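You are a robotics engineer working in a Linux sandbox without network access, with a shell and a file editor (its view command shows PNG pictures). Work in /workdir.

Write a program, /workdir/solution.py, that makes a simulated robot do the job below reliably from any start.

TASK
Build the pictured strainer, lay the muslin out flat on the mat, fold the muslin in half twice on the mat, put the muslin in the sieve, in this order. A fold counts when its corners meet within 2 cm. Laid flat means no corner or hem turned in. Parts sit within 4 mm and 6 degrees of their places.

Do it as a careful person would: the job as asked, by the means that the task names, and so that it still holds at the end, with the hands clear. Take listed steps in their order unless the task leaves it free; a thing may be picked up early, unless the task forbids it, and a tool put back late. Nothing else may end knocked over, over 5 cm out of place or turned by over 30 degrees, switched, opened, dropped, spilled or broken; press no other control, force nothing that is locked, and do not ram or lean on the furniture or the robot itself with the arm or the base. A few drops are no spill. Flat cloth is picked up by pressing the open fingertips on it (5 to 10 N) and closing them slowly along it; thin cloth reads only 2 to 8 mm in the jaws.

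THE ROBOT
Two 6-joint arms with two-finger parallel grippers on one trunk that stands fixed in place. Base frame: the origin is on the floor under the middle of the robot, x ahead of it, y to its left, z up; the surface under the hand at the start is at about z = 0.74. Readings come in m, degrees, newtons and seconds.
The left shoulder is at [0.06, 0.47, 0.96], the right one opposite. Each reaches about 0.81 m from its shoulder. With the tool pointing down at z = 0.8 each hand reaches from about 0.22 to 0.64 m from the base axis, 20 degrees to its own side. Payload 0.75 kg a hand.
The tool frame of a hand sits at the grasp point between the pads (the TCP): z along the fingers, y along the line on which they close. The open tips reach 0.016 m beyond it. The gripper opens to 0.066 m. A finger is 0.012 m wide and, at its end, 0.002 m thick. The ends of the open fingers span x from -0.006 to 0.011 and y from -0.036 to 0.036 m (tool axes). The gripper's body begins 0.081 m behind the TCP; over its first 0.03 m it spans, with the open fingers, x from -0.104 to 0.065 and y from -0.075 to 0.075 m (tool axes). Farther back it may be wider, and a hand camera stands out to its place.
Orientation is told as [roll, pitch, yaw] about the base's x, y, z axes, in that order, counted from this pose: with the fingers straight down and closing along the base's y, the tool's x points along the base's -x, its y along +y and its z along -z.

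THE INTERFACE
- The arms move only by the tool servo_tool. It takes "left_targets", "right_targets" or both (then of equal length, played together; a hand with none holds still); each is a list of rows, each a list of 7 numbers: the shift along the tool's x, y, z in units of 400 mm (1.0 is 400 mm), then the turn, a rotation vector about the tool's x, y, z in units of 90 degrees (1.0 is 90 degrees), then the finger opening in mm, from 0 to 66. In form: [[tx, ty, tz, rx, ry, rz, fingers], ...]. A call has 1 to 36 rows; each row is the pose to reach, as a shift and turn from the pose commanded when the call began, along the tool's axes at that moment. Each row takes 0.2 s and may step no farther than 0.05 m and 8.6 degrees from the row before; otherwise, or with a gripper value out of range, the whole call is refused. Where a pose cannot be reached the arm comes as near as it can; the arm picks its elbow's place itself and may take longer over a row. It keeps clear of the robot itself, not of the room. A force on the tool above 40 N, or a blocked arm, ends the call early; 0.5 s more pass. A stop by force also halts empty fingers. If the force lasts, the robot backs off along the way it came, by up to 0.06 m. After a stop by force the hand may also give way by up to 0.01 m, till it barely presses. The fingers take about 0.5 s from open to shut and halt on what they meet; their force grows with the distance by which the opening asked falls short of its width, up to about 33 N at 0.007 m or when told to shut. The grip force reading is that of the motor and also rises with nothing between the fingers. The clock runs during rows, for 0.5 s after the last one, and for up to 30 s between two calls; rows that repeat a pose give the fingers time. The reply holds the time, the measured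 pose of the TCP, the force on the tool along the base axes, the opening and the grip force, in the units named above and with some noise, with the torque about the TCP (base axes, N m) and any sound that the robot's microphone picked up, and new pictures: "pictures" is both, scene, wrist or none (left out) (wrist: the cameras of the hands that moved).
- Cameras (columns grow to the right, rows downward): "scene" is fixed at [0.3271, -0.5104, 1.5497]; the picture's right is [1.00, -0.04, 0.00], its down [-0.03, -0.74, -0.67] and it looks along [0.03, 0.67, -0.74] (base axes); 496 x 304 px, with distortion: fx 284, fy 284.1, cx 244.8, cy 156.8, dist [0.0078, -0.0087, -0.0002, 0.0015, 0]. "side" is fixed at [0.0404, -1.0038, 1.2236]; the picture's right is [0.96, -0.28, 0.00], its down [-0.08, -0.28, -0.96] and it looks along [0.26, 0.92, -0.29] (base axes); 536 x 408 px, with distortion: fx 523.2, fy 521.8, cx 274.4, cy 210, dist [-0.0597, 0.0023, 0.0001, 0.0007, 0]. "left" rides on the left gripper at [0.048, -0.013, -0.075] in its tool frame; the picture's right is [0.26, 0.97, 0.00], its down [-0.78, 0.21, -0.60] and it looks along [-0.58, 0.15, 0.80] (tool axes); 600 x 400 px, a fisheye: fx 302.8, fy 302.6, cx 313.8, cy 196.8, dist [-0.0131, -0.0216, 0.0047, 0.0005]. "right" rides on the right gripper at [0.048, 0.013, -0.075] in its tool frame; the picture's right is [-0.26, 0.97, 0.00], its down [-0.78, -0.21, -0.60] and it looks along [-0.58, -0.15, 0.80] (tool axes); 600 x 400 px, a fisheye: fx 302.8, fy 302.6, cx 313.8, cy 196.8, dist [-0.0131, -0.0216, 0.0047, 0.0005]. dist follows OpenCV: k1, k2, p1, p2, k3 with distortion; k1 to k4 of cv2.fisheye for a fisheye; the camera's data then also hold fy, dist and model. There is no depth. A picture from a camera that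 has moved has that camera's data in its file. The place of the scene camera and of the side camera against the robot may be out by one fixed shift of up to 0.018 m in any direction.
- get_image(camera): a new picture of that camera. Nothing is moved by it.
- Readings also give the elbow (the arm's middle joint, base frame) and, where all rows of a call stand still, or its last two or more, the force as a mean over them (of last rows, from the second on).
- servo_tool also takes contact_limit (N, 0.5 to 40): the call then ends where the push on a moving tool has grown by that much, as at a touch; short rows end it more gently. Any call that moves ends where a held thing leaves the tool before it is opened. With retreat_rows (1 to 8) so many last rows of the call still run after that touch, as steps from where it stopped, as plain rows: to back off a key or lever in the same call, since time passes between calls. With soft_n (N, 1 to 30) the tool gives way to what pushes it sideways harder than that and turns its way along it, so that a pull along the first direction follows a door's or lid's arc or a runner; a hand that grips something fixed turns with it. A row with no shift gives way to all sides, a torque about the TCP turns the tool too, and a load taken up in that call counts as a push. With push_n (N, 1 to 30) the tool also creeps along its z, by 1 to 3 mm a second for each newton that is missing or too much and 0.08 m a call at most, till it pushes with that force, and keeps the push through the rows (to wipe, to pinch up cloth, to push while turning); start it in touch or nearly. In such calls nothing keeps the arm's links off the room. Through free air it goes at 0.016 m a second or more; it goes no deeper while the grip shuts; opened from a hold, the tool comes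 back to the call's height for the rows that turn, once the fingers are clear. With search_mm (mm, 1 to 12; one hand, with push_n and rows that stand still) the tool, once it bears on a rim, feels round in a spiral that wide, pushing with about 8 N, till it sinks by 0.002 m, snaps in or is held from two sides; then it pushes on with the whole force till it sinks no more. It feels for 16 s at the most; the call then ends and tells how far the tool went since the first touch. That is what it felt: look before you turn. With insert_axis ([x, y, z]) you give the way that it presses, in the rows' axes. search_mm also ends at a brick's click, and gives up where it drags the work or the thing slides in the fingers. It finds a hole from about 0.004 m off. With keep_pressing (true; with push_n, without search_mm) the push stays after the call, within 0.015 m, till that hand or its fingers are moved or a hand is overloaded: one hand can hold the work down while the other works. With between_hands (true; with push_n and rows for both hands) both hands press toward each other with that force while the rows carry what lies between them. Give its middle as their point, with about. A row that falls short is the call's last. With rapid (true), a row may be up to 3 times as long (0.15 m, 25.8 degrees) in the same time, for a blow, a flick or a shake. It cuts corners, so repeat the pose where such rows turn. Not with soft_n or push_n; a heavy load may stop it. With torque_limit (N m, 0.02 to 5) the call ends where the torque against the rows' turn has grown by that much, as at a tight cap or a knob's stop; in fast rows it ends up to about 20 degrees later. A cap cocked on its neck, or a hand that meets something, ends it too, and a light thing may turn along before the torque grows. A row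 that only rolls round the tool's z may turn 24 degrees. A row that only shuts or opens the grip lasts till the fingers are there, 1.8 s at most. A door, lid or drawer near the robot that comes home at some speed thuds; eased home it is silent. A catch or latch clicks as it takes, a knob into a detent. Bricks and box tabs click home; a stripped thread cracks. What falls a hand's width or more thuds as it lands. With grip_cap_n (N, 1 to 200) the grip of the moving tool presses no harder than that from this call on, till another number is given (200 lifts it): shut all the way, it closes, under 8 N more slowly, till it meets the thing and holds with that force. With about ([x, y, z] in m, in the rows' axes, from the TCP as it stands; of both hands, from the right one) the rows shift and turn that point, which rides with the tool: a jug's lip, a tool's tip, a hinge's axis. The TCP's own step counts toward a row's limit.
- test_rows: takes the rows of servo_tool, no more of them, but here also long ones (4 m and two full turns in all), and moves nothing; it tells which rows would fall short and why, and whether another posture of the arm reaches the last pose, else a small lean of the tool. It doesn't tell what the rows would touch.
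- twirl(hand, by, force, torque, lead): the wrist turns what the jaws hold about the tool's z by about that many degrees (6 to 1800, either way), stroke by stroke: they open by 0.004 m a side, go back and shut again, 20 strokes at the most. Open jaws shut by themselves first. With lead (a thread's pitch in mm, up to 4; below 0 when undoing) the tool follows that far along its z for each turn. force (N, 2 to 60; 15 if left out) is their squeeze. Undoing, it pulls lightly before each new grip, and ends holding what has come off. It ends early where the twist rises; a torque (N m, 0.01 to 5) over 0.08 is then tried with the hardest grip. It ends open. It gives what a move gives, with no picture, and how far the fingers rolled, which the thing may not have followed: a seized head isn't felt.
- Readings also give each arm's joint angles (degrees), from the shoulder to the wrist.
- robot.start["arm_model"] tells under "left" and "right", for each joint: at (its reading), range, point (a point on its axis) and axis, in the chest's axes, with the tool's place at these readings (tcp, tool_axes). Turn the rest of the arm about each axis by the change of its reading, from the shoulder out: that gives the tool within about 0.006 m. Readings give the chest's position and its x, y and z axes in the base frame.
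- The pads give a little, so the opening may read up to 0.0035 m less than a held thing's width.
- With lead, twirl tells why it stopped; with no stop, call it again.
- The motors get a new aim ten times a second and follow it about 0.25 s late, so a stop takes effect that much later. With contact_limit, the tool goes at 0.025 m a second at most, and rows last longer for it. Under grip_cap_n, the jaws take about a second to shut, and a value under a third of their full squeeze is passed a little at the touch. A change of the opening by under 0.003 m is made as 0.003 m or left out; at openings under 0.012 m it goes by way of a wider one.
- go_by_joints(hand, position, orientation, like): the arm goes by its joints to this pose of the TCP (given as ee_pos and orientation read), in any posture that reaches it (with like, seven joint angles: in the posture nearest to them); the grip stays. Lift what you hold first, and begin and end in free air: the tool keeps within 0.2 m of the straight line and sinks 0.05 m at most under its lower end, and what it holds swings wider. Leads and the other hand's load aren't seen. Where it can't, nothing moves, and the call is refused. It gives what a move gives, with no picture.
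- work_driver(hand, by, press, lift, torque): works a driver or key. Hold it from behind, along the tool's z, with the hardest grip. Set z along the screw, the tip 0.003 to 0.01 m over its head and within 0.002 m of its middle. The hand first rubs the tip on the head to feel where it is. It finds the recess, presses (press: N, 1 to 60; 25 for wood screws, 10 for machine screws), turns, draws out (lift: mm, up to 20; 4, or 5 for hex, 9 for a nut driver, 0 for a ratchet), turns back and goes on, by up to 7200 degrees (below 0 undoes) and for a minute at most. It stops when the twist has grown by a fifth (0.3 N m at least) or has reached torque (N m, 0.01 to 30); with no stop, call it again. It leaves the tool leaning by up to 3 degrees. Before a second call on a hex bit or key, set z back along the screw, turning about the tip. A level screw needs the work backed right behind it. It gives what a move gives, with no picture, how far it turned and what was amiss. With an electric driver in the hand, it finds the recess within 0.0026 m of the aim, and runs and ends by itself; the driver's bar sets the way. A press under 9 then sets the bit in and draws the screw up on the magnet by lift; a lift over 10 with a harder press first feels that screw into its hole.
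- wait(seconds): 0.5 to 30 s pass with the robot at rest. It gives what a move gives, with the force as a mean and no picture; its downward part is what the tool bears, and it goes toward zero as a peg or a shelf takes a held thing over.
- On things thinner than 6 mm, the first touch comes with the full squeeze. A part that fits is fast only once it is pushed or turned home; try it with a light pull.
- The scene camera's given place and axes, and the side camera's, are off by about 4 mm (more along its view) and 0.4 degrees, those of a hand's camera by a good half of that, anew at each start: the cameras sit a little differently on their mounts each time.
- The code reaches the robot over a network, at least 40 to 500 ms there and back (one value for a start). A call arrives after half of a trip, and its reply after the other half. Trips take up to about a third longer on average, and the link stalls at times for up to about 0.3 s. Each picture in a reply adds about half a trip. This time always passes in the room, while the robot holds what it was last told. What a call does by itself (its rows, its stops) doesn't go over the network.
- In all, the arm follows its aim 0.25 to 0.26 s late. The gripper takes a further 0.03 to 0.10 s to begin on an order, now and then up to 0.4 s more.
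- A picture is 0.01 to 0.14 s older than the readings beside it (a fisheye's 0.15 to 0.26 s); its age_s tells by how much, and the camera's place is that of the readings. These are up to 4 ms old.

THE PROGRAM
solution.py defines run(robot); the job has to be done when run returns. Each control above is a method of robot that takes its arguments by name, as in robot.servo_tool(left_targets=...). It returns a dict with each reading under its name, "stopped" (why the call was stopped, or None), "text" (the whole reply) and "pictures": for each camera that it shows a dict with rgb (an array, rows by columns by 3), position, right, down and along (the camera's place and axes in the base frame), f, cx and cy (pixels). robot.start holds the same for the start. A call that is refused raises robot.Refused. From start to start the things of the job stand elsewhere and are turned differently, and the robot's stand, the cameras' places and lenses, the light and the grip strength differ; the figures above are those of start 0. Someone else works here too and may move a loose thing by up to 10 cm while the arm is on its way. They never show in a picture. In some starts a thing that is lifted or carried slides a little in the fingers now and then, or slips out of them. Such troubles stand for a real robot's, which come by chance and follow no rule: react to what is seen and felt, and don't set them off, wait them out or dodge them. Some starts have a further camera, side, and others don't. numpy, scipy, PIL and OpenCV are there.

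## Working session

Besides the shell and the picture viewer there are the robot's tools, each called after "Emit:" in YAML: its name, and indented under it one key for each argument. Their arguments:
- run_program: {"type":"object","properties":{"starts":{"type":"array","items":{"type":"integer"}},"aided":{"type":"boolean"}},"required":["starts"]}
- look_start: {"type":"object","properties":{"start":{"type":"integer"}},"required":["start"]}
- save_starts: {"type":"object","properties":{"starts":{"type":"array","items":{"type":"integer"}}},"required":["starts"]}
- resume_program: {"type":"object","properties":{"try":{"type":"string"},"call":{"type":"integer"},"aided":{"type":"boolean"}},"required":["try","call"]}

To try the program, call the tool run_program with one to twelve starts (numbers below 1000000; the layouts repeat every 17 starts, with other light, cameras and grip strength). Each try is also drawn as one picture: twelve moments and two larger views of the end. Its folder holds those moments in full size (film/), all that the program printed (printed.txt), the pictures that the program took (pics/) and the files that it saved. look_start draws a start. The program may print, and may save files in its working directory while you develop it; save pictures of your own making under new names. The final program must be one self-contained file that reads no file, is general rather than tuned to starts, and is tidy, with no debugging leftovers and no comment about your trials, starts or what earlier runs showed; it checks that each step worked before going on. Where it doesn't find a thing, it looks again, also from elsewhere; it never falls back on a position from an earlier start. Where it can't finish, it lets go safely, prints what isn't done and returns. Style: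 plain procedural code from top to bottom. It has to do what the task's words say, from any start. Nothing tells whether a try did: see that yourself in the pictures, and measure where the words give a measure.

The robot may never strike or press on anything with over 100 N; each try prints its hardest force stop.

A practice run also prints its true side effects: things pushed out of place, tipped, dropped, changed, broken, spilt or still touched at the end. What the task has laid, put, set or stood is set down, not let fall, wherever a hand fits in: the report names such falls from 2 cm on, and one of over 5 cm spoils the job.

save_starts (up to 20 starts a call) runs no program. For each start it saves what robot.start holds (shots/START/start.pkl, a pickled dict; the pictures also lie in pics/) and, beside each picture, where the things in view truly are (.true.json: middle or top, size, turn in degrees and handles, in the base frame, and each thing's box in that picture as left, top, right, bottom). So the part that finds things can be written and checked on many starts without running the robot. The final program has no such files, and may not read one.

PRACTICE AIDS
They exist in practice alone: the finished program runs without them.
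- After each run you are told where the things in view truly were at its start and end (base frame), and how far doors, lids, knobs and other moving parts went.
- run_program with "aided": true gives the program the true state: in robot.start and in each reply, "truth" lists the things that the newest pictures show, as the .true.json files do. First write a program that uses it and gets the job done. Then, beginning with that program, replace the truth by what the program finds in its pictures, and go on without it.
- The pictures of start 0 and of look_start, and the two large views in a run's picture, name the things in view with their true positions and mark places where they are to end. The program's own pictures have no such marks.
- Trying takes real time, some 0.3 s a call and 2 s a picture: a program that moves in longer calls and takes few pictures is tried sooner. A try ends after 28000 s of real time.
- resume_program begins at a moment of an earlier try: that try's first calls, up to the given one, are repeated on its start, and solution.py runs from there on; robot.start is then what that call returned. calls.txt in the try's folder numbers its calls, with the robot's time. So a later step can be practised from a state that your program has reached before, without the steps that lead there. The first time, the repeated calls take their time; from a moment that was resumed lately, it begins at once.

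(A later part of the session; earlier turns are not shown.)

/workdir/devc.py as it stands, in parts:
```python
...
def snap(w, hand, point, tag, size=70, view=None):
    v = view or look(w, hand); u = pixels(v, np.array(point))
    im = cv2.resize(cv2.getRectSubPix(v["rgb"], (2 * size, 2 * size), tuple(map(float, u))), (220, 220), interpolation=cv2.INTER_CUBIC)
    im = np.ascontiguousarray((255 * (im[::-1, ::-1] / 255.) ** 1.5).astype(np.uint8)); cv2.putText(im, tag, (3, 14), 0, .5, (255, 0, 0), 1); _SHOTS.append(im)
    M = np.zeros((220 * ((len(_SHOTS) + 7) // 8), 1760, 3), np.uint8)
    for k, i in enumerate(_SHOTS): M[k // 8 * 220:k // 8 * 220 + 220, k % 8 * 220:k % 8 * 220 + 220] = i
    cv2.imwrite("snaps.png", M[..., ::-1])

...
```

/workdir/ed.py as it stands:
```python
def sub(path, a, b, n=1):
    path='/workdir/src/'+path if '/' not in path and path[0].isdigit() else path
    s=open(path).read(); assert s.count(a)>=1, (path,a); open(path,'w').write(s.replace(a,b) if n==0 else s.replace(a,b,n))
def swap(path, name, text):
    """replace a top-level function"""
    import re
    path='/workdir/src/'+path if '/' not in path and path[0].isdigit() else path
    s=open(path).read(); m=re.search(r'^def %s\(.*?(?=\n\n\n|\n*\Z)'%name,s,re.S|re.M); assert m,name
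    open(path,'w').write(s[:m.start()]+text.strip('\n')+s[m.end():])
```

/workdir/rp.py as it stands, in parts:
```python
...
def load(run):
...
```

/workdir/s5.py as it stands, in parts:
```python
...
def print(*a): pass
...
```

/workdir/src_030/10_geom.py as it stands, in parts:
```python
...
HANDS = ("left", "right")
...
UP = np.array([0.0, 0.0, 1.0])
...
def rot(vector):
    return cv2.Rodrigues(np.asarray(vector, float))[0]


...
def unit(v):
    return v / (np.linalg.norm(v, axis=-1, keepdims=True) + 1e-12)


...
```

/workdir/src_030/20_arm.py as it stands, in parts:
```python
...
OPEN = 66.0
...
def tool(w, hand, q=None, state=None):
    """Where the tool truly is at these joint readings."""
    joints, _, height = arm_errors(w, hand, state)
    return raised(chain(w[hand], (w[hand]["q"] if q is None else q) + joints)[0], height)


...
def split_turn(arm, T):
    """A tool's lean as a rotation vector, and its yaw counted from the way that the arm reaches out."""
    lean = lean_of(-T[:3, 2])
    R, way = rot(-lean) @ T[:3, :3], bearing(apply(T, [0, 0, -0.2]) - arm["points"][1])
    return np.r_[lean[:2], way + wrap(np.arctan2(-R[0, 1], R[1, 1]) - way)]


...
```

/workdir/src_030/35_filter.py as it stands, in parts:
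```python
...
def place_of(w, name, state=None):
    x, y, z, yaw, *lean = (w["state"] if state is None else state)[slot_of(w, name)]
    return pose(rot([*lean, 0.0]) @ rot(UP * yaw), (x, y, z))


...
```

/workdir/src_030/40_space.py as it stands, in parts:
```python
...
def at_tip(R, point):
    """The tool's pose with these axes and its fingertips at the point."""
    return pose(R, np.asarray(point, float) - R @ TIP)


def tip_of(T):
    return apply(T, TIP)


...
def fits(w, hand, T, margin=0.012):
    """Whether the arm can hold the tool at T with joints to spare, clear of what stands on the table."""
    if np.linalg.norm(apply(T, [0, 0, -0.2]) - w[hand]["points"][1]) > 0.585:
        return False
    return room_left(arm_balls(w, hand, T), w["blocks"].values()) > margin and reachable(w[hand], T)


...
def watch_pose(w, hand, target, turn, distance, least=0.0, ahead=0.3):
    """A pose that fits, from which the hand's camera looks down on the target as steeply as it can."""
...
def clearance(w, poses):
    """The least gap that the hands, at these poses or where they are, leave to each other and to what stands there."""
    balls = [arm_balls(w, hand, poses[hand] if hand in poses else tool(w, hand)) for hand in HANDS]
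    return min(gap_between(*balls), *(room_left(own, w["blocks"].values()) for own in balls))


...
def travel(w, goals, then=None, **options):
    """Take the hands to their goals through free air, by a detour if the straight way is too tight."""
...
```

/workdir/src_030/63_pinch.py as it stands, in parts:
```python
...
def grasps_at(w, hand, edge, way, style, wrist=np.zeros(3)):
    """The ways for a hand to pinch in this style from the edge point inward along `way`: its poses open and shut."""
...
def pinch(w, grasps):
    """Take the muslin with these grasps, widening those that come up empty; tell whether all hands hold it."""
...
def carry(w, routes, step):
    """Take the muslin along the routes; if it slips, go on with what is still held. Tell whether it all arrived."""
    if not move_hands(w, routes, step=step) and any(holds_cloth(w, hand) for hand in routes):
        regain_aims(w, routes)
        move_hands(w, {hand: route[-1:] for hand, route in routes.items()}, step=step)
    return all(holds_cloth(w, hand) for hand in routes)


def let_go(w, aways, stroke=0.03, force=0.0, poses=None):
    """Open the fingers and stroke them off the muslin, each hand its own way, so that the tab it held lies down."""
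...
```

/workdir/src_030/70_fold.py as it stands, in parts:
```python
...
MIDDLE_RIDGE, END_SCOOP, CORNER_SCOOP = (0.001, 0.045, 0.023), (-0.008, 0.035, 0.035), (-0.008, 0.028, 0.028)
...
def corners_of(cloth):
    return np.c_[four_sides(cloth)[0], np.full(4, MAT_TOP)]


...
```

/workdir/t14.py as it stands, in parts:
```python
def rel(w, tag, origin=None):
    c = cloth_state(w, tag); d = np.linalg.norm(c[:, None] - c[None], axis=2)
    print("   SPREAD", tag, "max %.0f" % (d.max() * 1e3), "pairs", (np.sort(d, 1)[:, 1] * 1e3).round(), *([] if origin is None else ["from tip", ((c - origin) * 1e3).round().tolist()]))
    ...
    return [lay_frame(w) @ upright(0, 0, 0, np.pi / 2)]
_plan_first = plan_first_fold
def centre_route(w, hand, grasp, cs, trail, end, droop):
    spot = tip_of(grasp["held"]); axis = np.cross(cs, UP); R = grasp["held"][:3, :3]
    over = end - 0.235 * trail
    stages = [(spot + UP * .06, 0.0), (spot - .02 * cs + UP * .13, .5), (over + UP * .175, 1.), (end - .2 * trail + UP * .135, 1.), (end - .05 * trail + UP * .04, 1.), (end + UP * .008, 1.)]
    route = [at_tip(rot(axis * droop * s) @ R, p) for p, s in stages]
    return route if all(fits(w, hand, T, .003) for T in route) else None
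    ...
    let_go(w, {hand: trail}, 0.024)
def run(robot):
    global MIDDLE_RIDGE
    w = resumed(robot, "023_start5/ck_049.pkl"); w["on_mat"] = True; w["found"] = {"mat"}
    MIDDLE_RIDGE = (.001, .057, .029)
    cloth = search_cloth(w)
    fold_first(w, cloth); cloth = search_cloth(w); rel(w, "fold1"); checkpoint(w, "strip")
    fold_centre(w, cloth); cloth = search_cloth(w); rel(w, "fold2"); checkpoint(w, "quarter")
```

```bash
cd /workdir && python3 - <<'EOF'
from ed import *
p='/workdir/t14.py'
s=open(p).read()
a=s.index('def centre_route'); b=s.index('def run(')
s=s[:a]+'''def centre_route(w, hand, grasp, cs, swing, side, middle, droop):
    spot = tip_of(grasp["held"]); axis = np.cross(cs, UP); R = grasp["held"][:3, :3]
    trail = side * rot(UP * swing) @ axis; end = middle + .075 * trail
    over = end - 0.225 * trail
    stages = [(spot + UP * .06, 0., 0.), (spot - .02 * cs + UP * .13, .4, 0.), ((spot + over) / 2 + UP * .19, .8, .5), (over + UP * .185, 1., 1.), (end - .19 * trail + UP * .135, 1., 1.), (end - .05 * trail + UP * .04, 1., 1.), (end + UP * .008, 1., 1.)]
    route = [at_tip(rot(UP * swing * t) @ rot(axis * droop * s) @ R, p) for p, s, t in stages]
    yaws = [split_turn(w[hand], T)[2] for T in [grasp["held"]] + route]
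    return (route, trail) if np.abs(np.diff(yaws)).max() < 2 and all(fits(w, hand, T, .003) for T in route[::-1]) else (None, None)
def fold_centre(w, cloth, half=.026, inset=.012, droop=.785):
    corners = corners_of(cloth); cs = w["closed_side"]
    a, b = sorted(corners, key=lambda p: p @ cs)[2:]; al = unit(b - a); cs = np.cross(UP, al) * np.sign(np.cross(UP, al) @ cs)
    spot = (a + b) / 2 - inset * cs; style = (.001, .001 + 2 * half, .001 + half); opts = []; mat = place_of(w, "mat")[:3, 3]
    for hand in HANDS:
        for lean in (0., .2, -.2):
            for g in grasps_at(w, hand, spot - style[2] * al, al, style, -lean * cs):
                for swing in np.radians(np.arange(-150, 151, 30)):
                    for side in (1, -1):
                        r, trail = centre_route(w, hand, g, cs, swing, side, mat, droop)
                        if r: opts.append((g["cost"] + (hand == "right") + .3 * abs(swing), hand, g, r, trail, swing))
    _, hand, g, r, trail, swing = min(opts, key=lambda o: o[0]); other = [h for h in HANDS if h != hand][0]
    print("centre", len(opts), hand, np.degrees(split_turn(w[hand], g["pose"])).round(), trail, cs, spot, "swing", np.degrees(swing))
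    if not pinch(w, {hand: g}): return
    eye = watch_pose(w, other, mat + UP * .08, 0., .4, .9)
    if eye is not None and min(clearance(w, {other: eye, hand: T}) for T in r) > .01: travel(w, {other: eye}, grip=OPEN)
    for k, T in enumerate(r):
        carry(w, {hand: [T]}, .018); rel(w, "stage %d" % k, tip_of(tool(w, hand))); snap(w, other, tip_of(T) * [1, 1, .5] + UP * .372, "s%d" % k, 120)
    w["closed_corner"] = trail
    let_go(w, {hand: trail}, 0.024)
'''+s[b:]
s=s.replace('''_plan_first = plan_first_fold
''','''_middle_routes = middle_routes
def middle_routes(w, hand, spot, middle, way, swing, end):
    return _middle_routes(w, hand, spot, middle, way, swing, end) if way[0] * w["_trail"] > 0 else []
''').replace('''    MIDDLE_RIDGE = (''','''    w["_trail"] = -1; MIDDLE_RIDGE = (''')
open(p,'w').write(s)
EOF
./mk t14.py && python3 fake4.py 5 && grep -E "fold plan|centre|TIGHT|Error" /tmp/fk/log.txt | cut -c1-250
```

```text
start 5
wall 5 cpu 5 [ 52 132.3] checkpoint quarter
[ 12  37.6] fold plan 1.59 103.0 [-0.9744 -0.2247  0.    ] [array([  0.,  -0., -77.]), array([  0.,  -0., -77.]), array([ 15.,   3., -77.]), array([ 17.,   4., -77.])]
[ 26  78.6] centre 6 left [  2. -10.  13.] [ 0.956  -0.2933  0.    ] [-0.9746 -0.224   0.    ] [0.3498 0.0005 0.744 ] swing 60.0
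```

Emit:
resume_program:
  try: "023_start5"
  call: 49
  aided: true

```text
start 5: the program ran to its end; ended at 156 s after 2 calls; force stops 0; side effects: none; picture: runs/031_start5/film.png
truly, at the start (base frame, m): strainer base middle [0.332, 0.385, 0.748], turned -89.0 degrees; drip dish middle [0.584, 0.542, 0.76], turned -94.0 degrees; catch can middle [0.504, 0.583, 0.774], turned -94.0 degrees; strainer post middle [0.528, 0.697, 0.81], turned -94.0 degrees; strainer post middle [0.525, 0.652, 0.81], turned -94.0 degrees; strainer post middle [0.588, 0.692, 0.81], turned -94.0 degrees; strainer post middle [0.585, 0.647, 0.81], turned -94.0 degrees; tin hopper middle [0.314, 0.655, 0.784], turned -90.0 degrees; sieve middle [0.532, 0.363, 0.757], turned -87.0 degrees; muslin middle [0.555, -0.253, 0.754], its own corners [[0.544, -0.183, 0.741], [0.49, -0.228, 0.741], [0.584, -0.291, 0.767], [0.629, -0.221, 0.741]], 22% lying open; mat top [0.396, 0.011, 0.744], turned -77.0 degrees; sieve top [0.532, 0.363, 0.744], turned -87.0 degrees; mat middle [0.396, 0.011, 0.742], turned -77.0 degrees; hopper board middle [0.314, 0.655, 0.772], turned -90.0 degrees; yellow t-shirt middle [0.542, 0.881, 0.773], its own corners (two of the hem, then the upper outer ends) [[0.557, 0.925, 0.741], [0.562, 0.87, 0.741], [0.561, 0.782, 0.741], [0.491, 0.926, 0.741]], the middle of its top edge [0.54, 0.851, 0.797], 19% lying open
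truly, at the end (base frame, m): strainer base middle [0.332, 0.385, 0.748], turned -89.0 degrees; drip dish middle [0.584, 0.542, 0.76], turned -94.0 degrees; catch can middle [0.504, 0.583, 0.774], turned -94.0 degrees; strainer post middle [0.528, 0.697, 0.81], turned -94.0 degrees; strainer post middle [0.525, 0.652, 0.81], turned -94.0 degrees; strainer post middle [0.588, 0.692, 0.81], turned -94.0 degrees; strainer post middle [0.585, 0.647, 0.81], turned -94.0 degrees; tin hopper middle [0.314, 0.655, 0.784], turned -90.0 degrees; sieve middle [0.532, 0.363, 0.757], turned -87.0 degrees; muslin middle [0.407, -0.006, 0.745], its own corners [[0.319, -0.153, 0.745], [0.262, 0.075, 0.745], [0.495, 0.144, 0.75], [0.548, -0.089, 0.745]], 99% lying open; mat top [0.396, 0.011, 0.744], turned -77.0 degrees; sieve top [0.532, 0.363, 0.744], turned -87.0 degrees; mat middle [0.396, 0.011, 0.742], turned -77.0 degrees
tion_base.cpp:131: error: (-2:Unspecified error) in function 'void cv::Rodrigues(cv::InputArray, cv::OutputArray, cv::OutputArray)'
> Input matrix must be 1x3 or 3x1 for a rotation vector, or 3x3 for a rotation matrix:
>     '((srcSz == Size(3, 1) || srcSz == Size(1, 3)) && srccn == 1) || (srcSz == Size(1, 1) && srccn == 3) || (srcSz == Size(3, 3) && srccn == 1)'
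> where
>     'srcSz' is [1 x 1]


wall 4 cpu 0  srcSz == Size(1, 3)) && srccn == 1) || (srcSz == Size(1, 1) && srccn == 3) || (srcSz == Size(3, 3) && srccn == 1)'
> where
>     'srcSz' is [1 x 1]
```

```bash
cd /workdir && cat runs/031_start5/log.txt | tail -22; cat src/35_filter.py | head -50; python3 -c "
import pickle
w=pickle.load(open('runs/023_start5/ck_049.pkl','rb')); print(w['slots'], w['state'].shape, w['state'].round(4), w['blocks'].keys())"; grep -n -A28 "^def new_world" runs/023_start5/solution.py
```

```text
Traceback (most recent call last):
  File "solution.py", line 2323, in run
    try: _run(_Rec(robot))
         ~~~~^^^^^^^^^^^^^
  File "solution.py", line 2294, in run
    cloth = search_cloth(w)
  File "solution.py", line 1572, in search_cloth
    mat = place_of(w, "mat")[:3, 3]
          ~~~~~~~~^^^^^^^^^^
  File "solution.py", line 567, in place_of
    return pose(rot([*lean, 0.0]) @ rot(UP * yaw), (x, y, z))
                ~~~^^^^^^^^^^^^^^
  File "solution.py", line 18, in rot
    return cv2.Rodrigues(np.asarray(vector, float))[0]
           ~~~~~~~~~~~~~^^^^^^^^^^^^^^^^^^^^^^^^^^^
cv2.error: OpenCV(4.12.0) /io/opencv/modules/calib3d/src/calibration_base.cpp:131: error: (-2:Unspecified error) in function 'void cv::Rodrigues(cv::InputArray, cv::OutputArray, cv::OutputArray)'
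> Input matrix must be 1x3 or 3x1 for a rotation vector, or 3x3 for a rotation matrix:
>     '((srcSz == Size(3, 1) || srcSz == Size(1, 3)) && srccn == 1) || (srcSz == Size(1, 1) && srccn == 3) || (srcSz == Size(3, 3) && srccn == 1)'
> where
>     'srcSz' is [1 x 1]



# ---------------------------------------------------------------- calibration
# One Kalman filter holds, for each arm, its six joint errors, the error of its camera's mount
# and that of its height over the table, and for each rigid thing its place, its turn and its lean.

ARM_DOUBT = np.r_[np.radians([0.8, 0.8, 0.8, 2.0, 2.0, 2.0]), [0.003] * 3, np.radians([0.3] * 3), 0.008]
JITTER = spread([0.0004] * 3, np.radians([0.1] * 3))


def new_world(robot):
    start = robot.start
    w = {"robot": robot, "state": np.zeros(26), "doubt": spread(ARM_DOUBT, ARM_DOUBT), "slots": {}, "blocks": {},
         "chance": np.random.default_rng(0), "held_at": [], "doubled": False, "on_mat": False}
    for hand in HANDS:
        w[hand] = new_arm(start, hand)
    take_readings(w, start)
    for hand in HANDS:
        picture = start["pictures"][hand]
        left, _, right = np.linalg.svd(np.c_[picture["right"], picture["down"], picture["along"]])
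        w[hand]["mount"] = inv(w[hand]["read"]) @ pose(left @ right, picture["position"])
        w[hand]["aim"] = w[hand]["read"]
    return w


def slot_of(w, name):
    return slice(w["slots"][name], w["slots"][name] + 6)


def place_of(w, name, state=None):
    x, y, z, yaw, *lean = (w["state"] if state is None else state)[slot_of(w, name)]
    return pose(rot([*lean, 0.0]) @ rot(UP * yaw), (x, y, z))


def assume(w, name, T, across=0.015, height=0.0004, turn=0.1, tilt=0.0):
    """Start afresh with a thing at about this pose."""
    if name not in w["slots"]:
        w["slots"][name] = len(w["state"])
        w["state"], w["doubt"] = np.pad(w["state"], (0, 6)), np.pad(w["doubt"], (0, 6))
    own, lean = slot_of(w, name), lean_of(T[:3, 2])
    w["state"][own] = [*T[:3, 3], yaw_of(rot(-lean) @ T[:3, :3]), *lean[:2]]
    w["doubt"][own, :] = w["doubt"][:, own] = 0
    loosen(w, name, across, turn, height, tilt)


def loosen(w, name, across, turn, height=0.0, tilt=0.0):
    """Allow for a thing having been nudged."""
    w["doubt"][slot_of(w, name), slot_of(w, name)] += spread([across, across, height, turn, tilt, tilt])


def linearise(w, view, name, state):
{'mat': 26} (30,) [ 1.700e-03 -2.000e-03 -6.300e-03  7.900e-03 -1.300e-03 -4.200e-02
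  1.000e-03  2.300e-03 -2.000e-03 -3.100e-03 -2.600e-03 -9.000e-04
 -2.800e-03  1.300e-03  7.000e-03 -1.040e-02 -4.020e-02  3.590e-02
  3.280e-02 -6.000e-04  1.400e-03  1.600e-03 -4.500e-03 -8.000e-04
  4.000e-04 -9.000e-04  3.957e-01  1.100e-02  7.440e-01  2.359e-01] dict_keys(['strainer', 'sieve'])
547:def new_world(robot):
548-    start = robot.start
549-    w = {"robot": robot, "state": np.zeros(26), "doubt": spread(ARM_DOUBT, ARM_DOUBT), "slots": {}, "blocks": {}}
550-    for hand in HANDS:
551-        w[hand] = new_arm(start, hand)
552-    take_readings(w, start)
553-    for hand in HANDS:
554-        picture = start["pictures"][hand]
555-        left, _, right = np.linalg.svd(np.c_[picture["right"], picture["down"], picture["along"]])
556-        w[hand]["mount"] = inv(w[hand]["read"]) @ pose(left @ right, picture["position"])
557-        w[hand]["aim"] = w[hand]["read"]
558-    return w
559-
560-
561-def place_of(w, name, state=None):
562-    first = w["slots"][name]
563-    return upright(*(w["state"] if state is None else state)[first:first + 4])
564-
565-
566-def assume(w, name, T, across=0.015, height=0.0004, turn=0.1):
567-    """Start afresh with a thing at about this pose."""
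568-    if name not in w["slots"]:
569-        w["slots"][name] = len(w["state"])
570-        w["state"], w["doubt"] = np.pad(w["state"], (0, 4)), np.pad(w["doubt"], (0, 4))
571-    own = slice(w["slots"][name], w["slots"][name] + 4)
572-    w["state"][own] = [*T[:3, 3], yaw_of(T)]
573-    w["doubt"][own, :] = w["doubt"][:, own] = 0
574-    w["doubt"][own, own] = spread([across, across, height, turn])
575-
```

```bash
cd /workdir && python3 - <<'EOF'
import pickle,numpy as np
w=pickle.load(open('runs/023_start5/ck_049.pkl','rb'))
w['state']=np.pad(w['state'],(0,2)); w['doubt']=np.pad(w['doubt'],(0,2))
pickle.dump(w,open('runs/023_start5/ck_049n.pkl','wb'))
EOF
sed -i 's#ck_049.pkl#ck_049n.pkl#' t14.py && ./mk t14.py
```

```text
(no output)
```

Emit:
resume_program:
  try: "023_start5"
  call: 49
  aided: true

```text
start 5: the program ran to its end; ended at 273 s after 41 calls; force stops 0; side effects: none; picture: runs/032_start5/film.png
truly, at the start (base frame, m): strainer base middle [0.332, 0.385, 0.748], turned -89.0 degrees; drip dish middle [0.584, 0.542, 0.76], turned -94.0 degrees; catch can middle [0.504, 0.583, 0.774], turned -94.0 degrees; strainer post middle [0.528, 0.697, 0.81], turned -94.0 degrees; strainer post middle [0.525, 0.652, 0.81], turned -94.0 degrees; strainer post middle [0.588, 0.692, 0.81], turned -94.0 degrees; strainer post middle [0.585, 0.647, 0.81], turned -94.0 degrees; tin hopper middle [0.314, 0.655, 0.784], turned -90.0 degrees; sieve middle [0.532, 0.363, 0.757], turned -87.0 degrees; muslin middle [0.555, -0.253, 0.754], its own corners [[0.544, -0.183, 0.741], [0.49, -0.228, 0.741], [0.584, -0.291, 0.767], [0.629, -0.221, 0.741]], 22% lying open; mat top [0.396, 0.011, 0.744], turned -77.0 degrees; sieve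 top [0.532, 0.363, 0.744], turned -87.0 degrees; mat middle [0.396, 0.011, 0.742], turned -77.0 degrees; hopper board middle [0.314, 0.655, 0.772], turned -90.0 degrees; yellow t-shirt middle [0.542, 0.881, 0.773], its own corners (two of the hem, then the upper outer ends) [[0.557, 0.925, 0.741], [0.562, 0.87, 0.741], [0.561, 0.782, 0.741], [0.491, 0.926, 0.741]], the middle of its top edge [0.54, 0.851, 0.797], 19% lying open
truly, at the end (base frame, m): strainer base middle [0.332, 0.385, 0.748], turned -89.0 degrees; drip dish middle [0.584, 0.542, 0.76], turned -94.0 degrees; catch can middle [0.504, 0.583, 0.774], turned -94.0 degrees; strainer post middle [0.528, 0.697, 0.81], turned -94.0 degrees; strainer post middle [0.525, 0.652, 0.81], turned -94.0 degrees; strainer post middle [0.588, 0.692, 0.81], turned -94.0 degrees; strainer post middle [0.585, 0.647, 0.81], turned -94.0 degrees; tin hopper middle [0.314, 0.655, 0.784], turned -90.0 degrees; sieve middle [0.532, 0.363, 0.757], turned -87.0 degrees; muslin middle [0.408, 0.004, 0.752], its own corners [[0.323, -0.016, 0.745], [0.334, 0.03, 0.759], [0.339, 0.043, 0.753], [0.349, 0.001, 0.75]], 26% lying open; mat top [0.396, 0.011, 0.744], turned -77.0 degrees; sieve top [0.532, 0.363, 0.744], turned -87.0 degrees; mat middle [0.396, 0.011, 0.742], turned -77.0 degrees
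wall 581 cpu 3 [ 41 272.4] checkpoint quarter
```

```bash
cd /workdir && grep -vE "down |pressed|shut" runs/032_start5/log.txt | cut -c1-230
```

```text
[  3 158.0] observe mat left True 81 0.99 0.0 [0.3958 0.0109 0.744  0.2336 0.     0.    ]
[  3 158.0] observe mat right True 86 0.99 2.8 [0.3966 0.0113 0.744  0.2337 0.     0.    ]
[  3 158.0] seen 1.043 0.0049 [0.2381 0.2474 0.2518 0.2437] gaps [7. 2. 1. 0.] 0
[  3 158.0]   cloth seen [[0.319, -0.153, 0.745], [0.262, 0.075, 0.745], [0.495, 0.144, 0.75], [0.548, -0.089, 0.745]] 0.99 0.754 [0.235 0.243 0.239 0.238]
[  3 158.0] fold plan 1.56 103.0 [-0.9728 -0.2316  0.    ] [array([  0.,  -0., -76.]), array([  0.,  -0., -77.]), array([ 15.,   4., -76.]), array([ 17.,   4., -77.])]
[  9 182.5] lifted [0.0026, 0.0016]
[  9 182.5]   cloth pinched [[0.334, -0.145, 0.745], [0.292, 0.085, 0.745], [0.464, 0.143, 0.749], [0.533, -0.087, 0.745]] 0.81 0.781 [0.234 0.182 0.24  0.207]
[ 10 186.0]   cloth hanging [[0.564, -0.062, 0.76], [0.505, 0.155, 0.781], [0.509, 0.172, 0.776], [0.567, -0.055, 0.771]] 0.1 0.885 [0.226 0.018 0.234 0.013]
[ 13 199.0] stroked ('left', array([ 0.4594, -0.0002, -1.6501]), array([ 0.2, -1.6, -0.7])) ('right', array([ 0.9869, -1.4351, -1.3478]), array([ 0. , -0.1, -1. ]))
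[ 16 210.2] observe mat left True 83 1.0 0.9 [0.3964 0.0107 0.744  0.2348 0.     0.    ]
[ 16 210.2] observe mat right True 86 1.0 2.7 [0.3959 0.0112 0.744  0.2341 0.     0.    ]
[ 16 210.2] seen 0.494 0.0062 [0.2427 0.1217 0.245  0.1108] gaps [62. 61. 59. 67.] 0
[ 16 210.2]   cloth seen [[0.479, -0.09, 0.745], [0.408, 0.137, 0.745], [0.408, 0.145, 0.749], [0.471, -0.084, 0.746]] 0.48 0.763 [0.238 0.009 0.238 0.01 ]
[ 16 210.2]   cloth fold1 [[0.479, -0.09, 0.745], [0.408, 0.137, 0.745], [0.408, 0.145, 0.749], [0.471, -0.084, 0.746]] 0.48 0.763 [0.238 0.009 0.238 0.01 ]
[ 16 210.2]    SPREAD fold1 max 246 pairs [10.  9.  9. 10.]
[ 16 210.2] checkpoint strip
[ 16 210.2] centre 6 left [  2. -10.  14.] [ 0.9609 -0.2769  0.    ] [-0.9706 -0.2407  0.    ] [ 0.346  -0.0021  0.744 ] swing 60.0
[ 22 235.6] lifted [0.0019]
[ 22 235.6]   cloth pinched [[0.462, -0.093, 0.745], [0.387, 0.128, 0.757], [0.375, 0.125, 0.758], [0.447, -0.077, 0.746]] 0.41 0.79 [0.234 0.012 0.215 0.022]
[ 24 240.1]   cloth stage 0 [[0.443, -0.089, 0.745], [0.378, 0.113, 0.756], [0.366, 0.108, 0.757], [0.429, -0.069, 0.747]] 0.35 0.824 [0.212 0.013 0.188 0.024]
[ 24 240.1]    SPREAD stage 0 max 212 pairs [24. 13. 13. 24.] from tip [[97.0, -87.0, -60.0], [32.0, 115.0, -49.0], [20.0, 110.0, -48.0], [83.0, -67.0, -58.0]]
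[ 26 243.0]   cloth stage 1 [[0.383, -0.04, 0.745], [0.366, 0.04, 0.746], [0.37, 0.053, 0.756], [0.378, -0.009, 0.755]] 0.16 0.892 [0.082 0.017 0.063 0.033]
[ 26 243.0]    SPREAD stage 1 max 95 pairs [33. 17. 17. 33.] from tip [[18.0, -44.0, -132.0], [1.0, 36.0, -131.0], [5.0, 49.0, -121.0], [13.0, -13.0, -122.0]]
[ 28 246.2]   cloth stage 2 [[0.278, -0.002, 0.78], [0.272, 0.047, 0.801], [0.274, 0.062, 0.809], [0.3, 0.016, 0.81]] 0.15 0.947 [0.054 0.017 0.053 0.041]
[ 28 246.2]    SPREAD stage 2 max 70 pairs [41. 17. 17. 41.] from tip [[-21.0, -27.0, -155.0], [-27.0, 22.0, -134.0], [-25.0, 37.0, -126.0], [1.0, -9.0, -125.0]]
[ 30 249.3]   cloth stage 3 [[0.243, 0.013, 0.778], [0.215, 0.055, 0.796], [0.21, 0.066, 0.801], [0.261, 0.038, 0.804]] 0.15 0.943 [0.054 0.013 0.058 0.04 ]
[ 30 249.3]    SPREAD stage 3 max 67 pairs [40. 13. 13. 40.] from tip [[-11.0, -40.0, -150.0], [-39.0, 2.0, -132.0], [-44.0, 13.0, -127.0], [7.0, -15.0, -124.0]]
[ 32 252.0]   cloth stage 4 [[0.262, 0.006, 0.745], [0.24, 0.052, 0.747], [0.236, 0.061, 0.752], [0.291, 0.03, 0.753]] 0.17 0.892 [0.051 0.011 0.063 0.038]
[ 32 252.0]    SPREAD stage 4 max 63 pairs [38. 11. 11. 38.] from tip [[-23.0, -39.0, -133.0], [-45.0, 7.0, -131.0], [-49.0, 16.0, -126.0], [6.0, -15.0, -125.0]]
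[ 34 256.0]   cloth stage 5 [[0.276, 0.004, 0.745], [0.295, 0.044, 0.754], [0.301, 0.056, 0.751], [0.32, 0.01, 0.749]] 0.25 0.797 [0.045 0.014 0.05  0.045]
[ 34 256.0]    SPREAD stage 5 max 58 pairs [45. 14. 14. 42.] from tip [[-143.0, -1.0, -39.0], [-124.0, 39.0, -30.0], [-118.0, 51.0, -33.0], [-99.0, 5.0, -35.0]]
[ 36 258.7]   cloth stage 6 [[0.323, -0.016, 0.745], [0.336, 0.029, 0.761], [0.34, 0.041, 0.756], [0.35, 0.001, 0.75]] 0.25 0.785 [0.049 0.014 0.042 0.032]
[ 36 258.7]    SPREAD stage 6 max 60 pairs [32. 14. 14. 32.] from tip [[-142.0, -4.0, -9.0], [-129.0, 41.0, 7.0], [-125.0, 53.0, 2.0], [-115.0, 13.0, -4.0]]
[ 39 262.2] stroked ('left', array([-1.0829,  0.2029, -0.1056]), array([ 0.3, -0.1, -0.1]))
[ 41 272.4] observe mat left True 82 1.0 0.3 [0.3962 0.0112 0.744  0.2323 0.     0.    ]
[ 41 272.4] observe mat right True 86 1.0 0.1 [0.3962 0.0111 0.744  0.2329 0.     0.    ]
[ 41 272.4] seen 0.255 0.0158 [0.103  0.1312 0.118  0.1454] gaps [102. 104.  92.  90.] 0
[ 41 272.4]   cloth seen [[0.323, -0.016, 0.745], [0.334, 0.03, 0.759], [0.339, 0.043, 0.753], [0.349, 0.001, 0.75]] 0.26 0.778 [0.049 0.015 0.043 0.031]
[ 41 272.4]   cloth fold2 [[0.323, -0.016, 0.745], [0.334, 0.03, 0.759], [0.339, 0.043, 0.753], [0.349, 0.001, 0.75]] 0.26 0.778 [0.049 0.015 0.043 0.031]
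[ 41 272.4]    SPREAD fold2 max 62 pairs [31. 15. 15. 31.]
[ 41 272.4] checkpoint quarter
```

View /workdir/runs/032_start5/snaps.png

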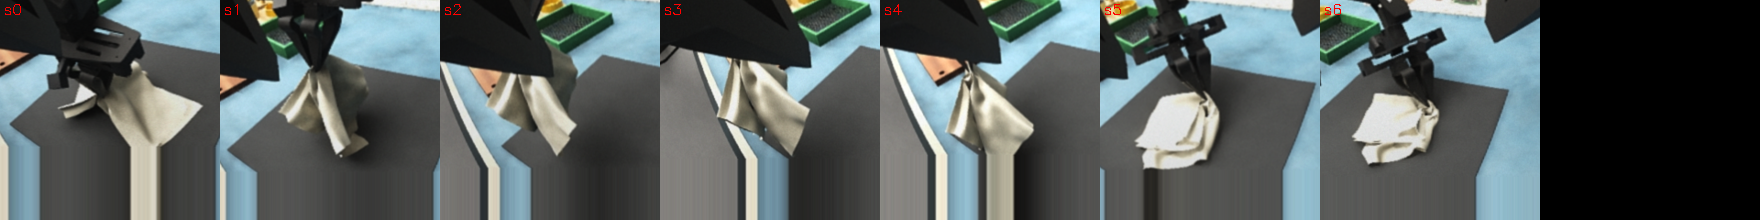

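View /workdir/runs/032_start5/film.png

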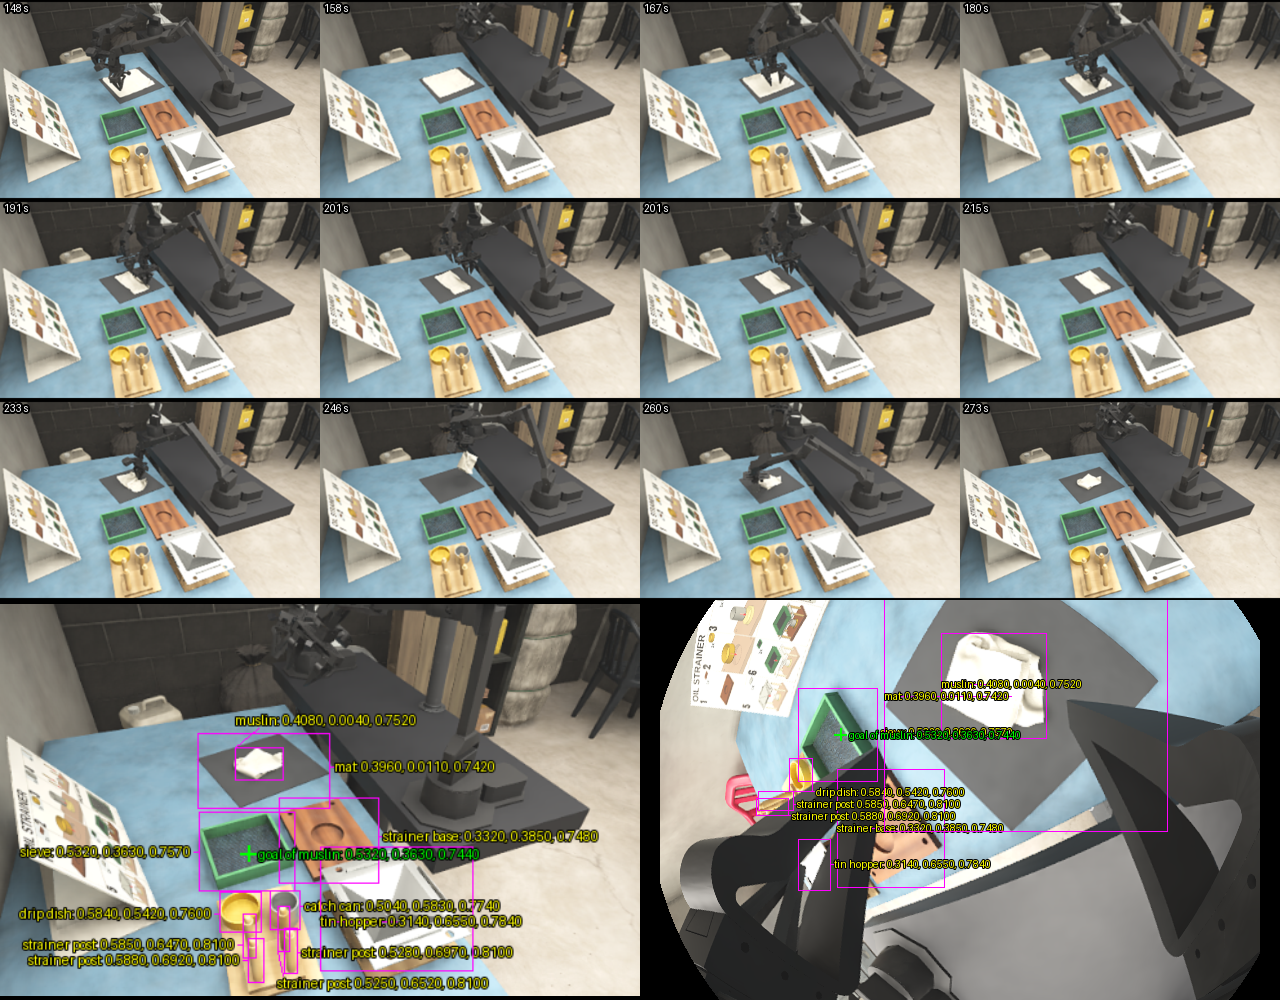

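```bash
cd /workdir && ls src_0*/ -d; awk '/^# -+ folding/,/^LAYOUT/' runs/023_start5/solution.py | head -120; awk '/^def run/,/^# ---- development/' runs/023_start5/solution.py | head -50; sed -n '/^\[ 49/,$p' runs/023_start5/log.txt | grep -v "down (" | cut -c1-220
```

```text
src_015/
src_023/
src_026/
src_028/
src_028b/
src_030/
# ---------------------------------------------------------------- folding

MIDDLE_RIDGE = (0.001, 0.045, 0.023)
FOLD_SHORT = 0.003


def middle_routes(w, hand, spot, way):
    """Ways for a hand to lift a point of the fold line and trail both halves down behind it: (cost, grasp, poses)."""
    end = spot + way * (0.055 - (spot - place_of(w, "mat")[:3, 3]) @ way)
    points = [spot + UP * 0.11] + [end - way * behind + UP * height for behind, height in
                                   ((0.19, 0.13), (0.14, 0.098), (0.045, 0.04), (0.0, 0.008))]
    found = []
    for grasp in grasps_at(w, hand, spot - MIDDLE_RIDGE[2] * way, way, MIDDLE_RIDGE):
        route = [hold_pose(w, hand, point, split_turn(w[hand], grasp["pose"])[2]) for point in points]
        if all(T is not None for T in route):
            found.append((grasp["cost"] + max(np.linalg.norm(split_turn(w[hand], T)[:2]) for T in route), grasp, route))
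    return found


def fold_first(w, corners):
    """Lift the flat muslin along its middle line, so that its halves hang together, and trail them down."""
    corners, plans = np.c_[corners, np.full(4, MAT_TOP)], []
    for k in range(4):
        a, b, c, d = np.roll(corners, -k, 0)
        left, right = sorted([(a + b) / 2, (c + d) / 2], key=lambda point: -point[1])
        way = unit(np.cross(UP, a + b - c - d))
        for inset in (0.14, 0.2) if left[1] - right[1] > 0.5 * SIDE else ():
            plans += [(one[0] + other[0] + 3 * inset, way, {"left": one, "right": other})
                      for one in middle_routes(w, "left", left + inset * (right - left), way)
                      for other in middle_routes(w, "right", right + inset * (left - right), way)]
    for _, way, both in sorted(plans, key=lambda plan: plan[0]):
        grasps, routes = ({hand: both[hand][k] for hand in HANDS} for k in (1, 2))
        if tightest(w, {hand: grasps[hand]["pose"] for hand in HANDS}, routes) < 0.006:
            continue
        if not pinch(w, grasps):
            return False
        held = carry(w, {hand: routes[hand][:2] for hand in HANDS}, 0.025)
        cloth_state(w, "hanging")  # DEV
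        held = carry(w, {hand: routes[hand][2:] for hand in HANDS}, 0.018) and held
        cloth_state(w, "down")  # DEV
        w["held_at"], w["doubled"], w["creased"] = [tip_of(tool(w, hand)) for hand in HANDS], True, way
        let_go(w, dict.fromkeys(HANDS, way), 0.024)
        return held
    return False


def tipped(w, hand, R, point, way, angle):
    """A pose at the point, turned from the axes R by up to `angle` so that the fingers point back against `way`."""
    for own in np.arange(angle, -0.7, -0.05):
        T = at_tip(rot(np.cross(UP, way) * own) @ R, point)
        if fits(w, hand, T, 0.006):
            return T
    return None


def turning_route(w, hand, grasp, start, goal):
    """The poses that turn the edge pinched near `start` over onto `goal`, or None."""
    way, first = unit(goal - start), tip_of(grasp["held"])
    last = goal - (first - start) @ way * way - FOLD_SHORT * way + (first - start - (first - start) @ way * way)
    reach = (last - first) @ way / 2
    route = [tipped(w, hand, grasp["held"][:3, :3], (first + last) / 2 - reach * np.cos(angle) * way
                    + UP * (0.01 + 0.75 * reach * np.sin(angle)), way, 0.5 * min(angle / 2.2, 1.0))
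             for angle in np.linspace(0.6, np.pi, 7)]
    return route if all(T is not None for T in route) else None


def fold_second(w, corners):
    """Scoop up one end of the doubled muslin and turn it over onto the other."""
    corners, plans = np.c_[corners, np.full(4, MAT_TOP)], []
    for k in range(4):
        a, b, c, d = np.roll(corners, -k, 0)
        share = 0.5 - 0.08 * np.sign((b - a) @ w["creased"])
        start, goal = a + share * (b - a), d + share * (c - d)
        way = unit(c + d - a - b)
        for hand in HANDS if np.linalg.norm(goal - start) > 0.8 * SIDE and on_one_level(w, start, way, SCOOP) else ():
            for grasp in grasps_at(w, hand, start, way, SCOOP):
                route = turning_route(w, hand, grasp, start, goal)
                if route is not None:
                    plans.append((grasp["cost"] + 2 * route[-1][:3, 2] @ way + (on_mat_by(w, start) < 0.008), hand, grasp, start, goal))
    if not plans:
        return False
    _, hand, grasp, start, goal = min(plans, key=lambda plan: plan[0])
    grasps = {hand: grasp}
    if not pinch(w, grasps):
        return False
    route = turning_route(w, hand, grasps[hand], start, goal) or turning_route(w, hand, grasp, start, goal)
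    held = carry(w, {hand: route}, 0.014)
    cloth_state(w, "down")  # DEV
    w["held_at"], w["creased"] = [], -grasp["way"]
    let_go(w, {hand: grasp["way"]}, 0.03, poses={hand: raised(route[-1], -0.002)})
    return held


def sieve_route(w, grasp):
    """The left hand's poses that take the hanging muslin over the sieve and trail it in, and the way it trails; or None."""
    sieve, routes = place_of(w, "sieve"), []
    floor = sieve[:3, 3] - UP * 0.03
    for way in (heading(yaw_of(sieve) + k * np.pi / 2) for k in range(4)):
        yaw = split_turn(w["left"], grasp["held"])[2] + wrap(bearing(way) - bearing(-grasp["way"]))
        lifted = np.r_[tip_of(grasp["held"])[:2], floor[2] + 0.18]
        points = [lifted] + [floor + way * ahead + UP * height for ahead, height in
                             ((-0.055, 0.18), (-0.055, 0.122), (-0.02, 0.098), (0.025, 0.055), (0.046, 0.014))]
        yaws = [split_turn(w["left"], grasp["held"])[2]] + [yaw] * 5
        route = [hold_pose(w, "left", point, own, blocks=False) for point, own in zip(points, yaws)]
        if all(T is not None for T in route) and abs(split_turn(w["left"], route[-1])[2] - yaw) < 1:
            routes.append((abs(yaw - yaws[0]) + 4 * np.linalg.norm(split_turn(w["left"], route[-1])[:2]), route, way))
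    return min(routes, key=lambda option: option[0])[1:] if routes else None


def put_in_sieve(w, corners):
    """Scoop up the folded muslin by its last fold and lay it in the sieve; tell whether it arrived."""
    corners = np.c_[corners, np.full(4, MAT_TOP)]
    k = max(range(4), key=lambda k: (corners[k] + corners[k - 3]) @ w["creased"])
    a, b, c, d = np.roll(corners, -k, 0)
    for grasp in sorted(grasps_at(w, "left", (a + b) / 2, unit(c + d - a - b), CARRY_SCOOP), key=lambda grasp: grasp["cost"]):
        plan = sieve_route(w, grasp)
        if plan is not None and pinch(w, {"left": grasp}):
            route, way = plan
            held = carry(w, {"left": route[:1]}, 0.025) and carry(w, {"left": route[1:2]}, 0.025)
            cloth_state(w, "hanging")  # DEV
def run(robot):
    global BEST_SKEW, IRON
    w = aided_start(robot); m = place_of(w, "mat")[:3, 3]; v = w["var"]
    BEST_SKEW = [.05, .4, .75][v % 3]
    target = np.array([.52, -.22, MAT_TOP]); flat = False
    for k in range(8):
        checkpoint(w, k)
        cloth, corners, miss, gaps = see(w, target)
        flat = cloth["share"] > .965 and gaps.max() < .013 and side_lengths(corners).min() > .226
        if flat or k == 7: break
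        plan = choose_spread(w, cloth) if cloth["middle"][1] > -.15 else None
        if plan: print("plan", plan["score"], plan["hem"], plan["way"]); spread_out(w, plan)
        else: draw_out(w, cloth)
        target = m + [0, -.02, 0] if cloth_state(w).mean(0)[1] > -.15 else cloth["middle"]
    if flat:
        for step in (fold_first, fold_second):
            checkpoint(w, "fold"); print("fold plan")
            if not step(w, corners): return
            cloth, corners, miss, gaps = see(w, target)
        checkpoint(w, "sieve"); sv = w["true_sieve"]
        assume(w, "sieve", upright(*sv["centre"][:2], .774, rad(sv["yaw"])))
        put_in_sieve(w, corners); cloth_state(w, "end"); w["robot"].get_image(camera="scene")
    if "_map" in w: save_map(w)

# ---- development wrapper
def run(robot):
    np.set_printoptions(precision=4, suppress=True, linewidth=200)
    t0 = _time.time(); c0 = _time.process_time()
    try: _run(_Rec(robot))
    except Exception: _OUT.append(_tb.format_exc()); _b.print(_OUT[-1][-400:])
    _pickle.dump((_strip(robot.start), _LOG), open("log.pkl", "wb"))
    open("log.txt", "w").write("\n".join(_OUT) + "\n")
    _b.print("wall %.0f cpu %.0f" % (_time.time() - t0, _time.process_time() - c0), _OUT[-1][-150:] if _OUT else "")
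[ 49 154.1] observe mat left True 77 1.0 0.1 [0.3962 0.0112 0.744  0.2335]
[ 49 154.1] observe mat right True 90 1.0 1.3 [0.3957 0.011  0.744  0.2359]
[ 49 154.1]   cloth seen 1.05 [[0.319, -0.153, 0.745], [0.262, 0.075, 0.745], [0.495, 0.144, 0.75], [0.548, -0.089, 0.745]] 0.99 0.754 [0.235 0.243 0.239 0.238]
[ 49 154.1] quad 0.0052 [0.2382 0.2487 0.2518 0.2438] gaps [6. 1. 1. 0.]
[ 49 154.1] checkpoint fold
[ 49 154.1] fold plan
[ 53 168.7] pressed left (0.001, 0.045, 0.023) [ 1.0318 -0.2302  0.1657] [ 0.4 -0.2  8.4] [  0.  -0. 104.]
[ 53 168.7] pressed right (0.001, 0.045, 0.023) [ 1.5479  1.4232 -0.1033] [ 3.2  2.1 12. ] [  0.  -0. -76.]
[ 54 177.5] shut left 0.0016 [ 0.7592 -0.198   0.1562] [ 2.2 -3.7  7.9]
[ 54 177.5] shut right 0.0016 [-1.4185 -1.3921  0.458 ] [-1.5 -1.7  1. ]
[ 55 179.7] lifted [0.0016, 0.0016]
[ 55 179.7]   cloth pinched [[0.339, -0.15, 0.746], [0.279, 0.078, 0.745], [0.476, 0.141, 0.75], [0.534, -0.089, 0.745]] 0.86 0.782 [0.236 0.207 0.237 0.204]
[ 56 183.5]   cloth hanging [[0.295, -0.158, 0.761], [0.244, 0.063, 0.772], [0.252, 0.079, 0.768], [0.298, -0.15, 0.768]] 0.1 0.887 [0.227 0.018 0.234 0.011]
[ 57 188.1]   cloth down [[0.38, -0.138, 0.753], [0.318, 0.086, 0.749], [0.313, 0.098, 0.745], [0.386, -0.126, 0.749]] 0.48 0.762 [0.232 0.014 0.236 0.014]
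[ 59 191.6] stroked ('left', array([-1.3947,  0.1897, -1.964 ]), array([-1.1,  1.6, -0.6])) ('right', array([-0.8632,  0.9182, -1.598 ]), array([2.8, 1.6, 0.4]))
[ 62 203.7] observe mat left True 77 1.0 1.7 [0.3959 0.013  0.744  0.2371]
[ 62 203.7] observe mat right True 90 0.99 1.1 [0.396  0.0124 0.744  0.2365]
[ 62 203.7]   cloth seen 0.52 [[0.38, -0.138, 0.753], [0.318, 0.086, 0.749], [0.313, 0.098, 0.745], [0.386, -0.126, 0.749]] 0.5 0.758 [0.232 0.014 0.236 0.014]
[ 62 203.7] quad 0.0035 [0.2458 0.1239 0.243  0.122 ] gaps [62. 61. 58. 58.]
[ 62 203.7] checkpoint fold
[ 62 203.7] fold plan
[ 66 217.6] pressed right (-0.007, 0.021, 0.021) [ 0.6376 -0.0228 -0.3778] [ 3.9  3.3 11.2] [ 3.  1. 16.]
[ 67 220.3] shut right 0.0067 [ 8.9273 -9.7665  0.8624] [ 6.6 -3.6 11. ]
[ 68 222.5] lifted [0.0019]
[ 68 222.5]   cloth pinched [[0.378, -0.127, 0.78], [0.317, 0.085, 0.747], [0.313, 0.098, 0.745], [0.384, -0.117, 0.765]] 0.47 0.783 [0.223 0.014 0.227 0.019]
[ 69 228.4]   cloth down [[0.314, 0.096, 0.774], [0.314, 0.088, 0.749], [0.313, 0.098, 0.745], [0.321, 0.087, 0.754]] 0.25 0.784 [0.026 0.011 0.016 0.023]
[ 71 231.4] stroked ('right', array([-0.1728,  1.5145,  3.2549]), array([0.7, 1.7, 0.5]))
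[ 73 239.0] observe mat left True 77 0.99 0.2 [0.3962 0.0109 0.744  0.234 ]
[ 73 239.0] observe mat right True 91 1.0 0.4 [0.3963 0.0113 0.744  0.2341]
[ 73 239.0]   cloth seen 0.26 [[0.307, 0.109, 0.747], [0.314, 0.088, 0.746], [0.313, 0.098, 0.745], [0.318, 0.086, 0.748]] 0.27 0.763 [0.022 0.01  0.013 0.026]
[ 73 239.0] quad 0.0085 [0.1296 0.1222 0.1167 0.1265] gaps [84. 84. 87. 95.]
[ 73 239.0] checkpoint sieve
[ 77 253.6] pressed left (-0.008, 0.024, 0.024) [ 0.0224 -0.2333  0.2557] [ 1.3 -1.3 10.6] [ 3.  1. 17.]
[ 78 256.4] shut left 0.0026 [-1.5358 -2.4922  1.1863] [ 3.4 -5.1  7. ]
[ 79 258.3] lifted [0.0026]
[ 79 258.3]   cloth pinched [[0.311, 0.099, 0.747], [0.315, 0.087, 0.748], [0.314, 0.096, 0.745], [0.321, 0.076, 0.748]] 0.22 0.798 [0.013 0.01  0.021 0.025]
[ 81 266.2]   cloth hanging [[0.469, 0.422, 0.821], [0.475, 0.407, 0.829], [0.476, 0.39, 0.811], [0.472, 0.42, 0.845]] 0.09 0.946 [0.018 0.025 0.046 0.024]
[ 82 271.6]   cloth down [[0.468, 0.407, 0.746], [0.472, 0.394, 0.747], [0.466, 0.394, 0.745], [0.474, 0.391, 0.749]] 0.22 0.78 [0.014 0.006 0.009 0.017]
[ 84 275.9]   cloth end [[0.468, 0.407, 0.746], [0.471, 0.393, 0.747], [0.466, 0.394, 0.745], [0.474, 0.391, 0.749]] 0.24 0.777 [0.014 0.005 0.009 0.017]
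```

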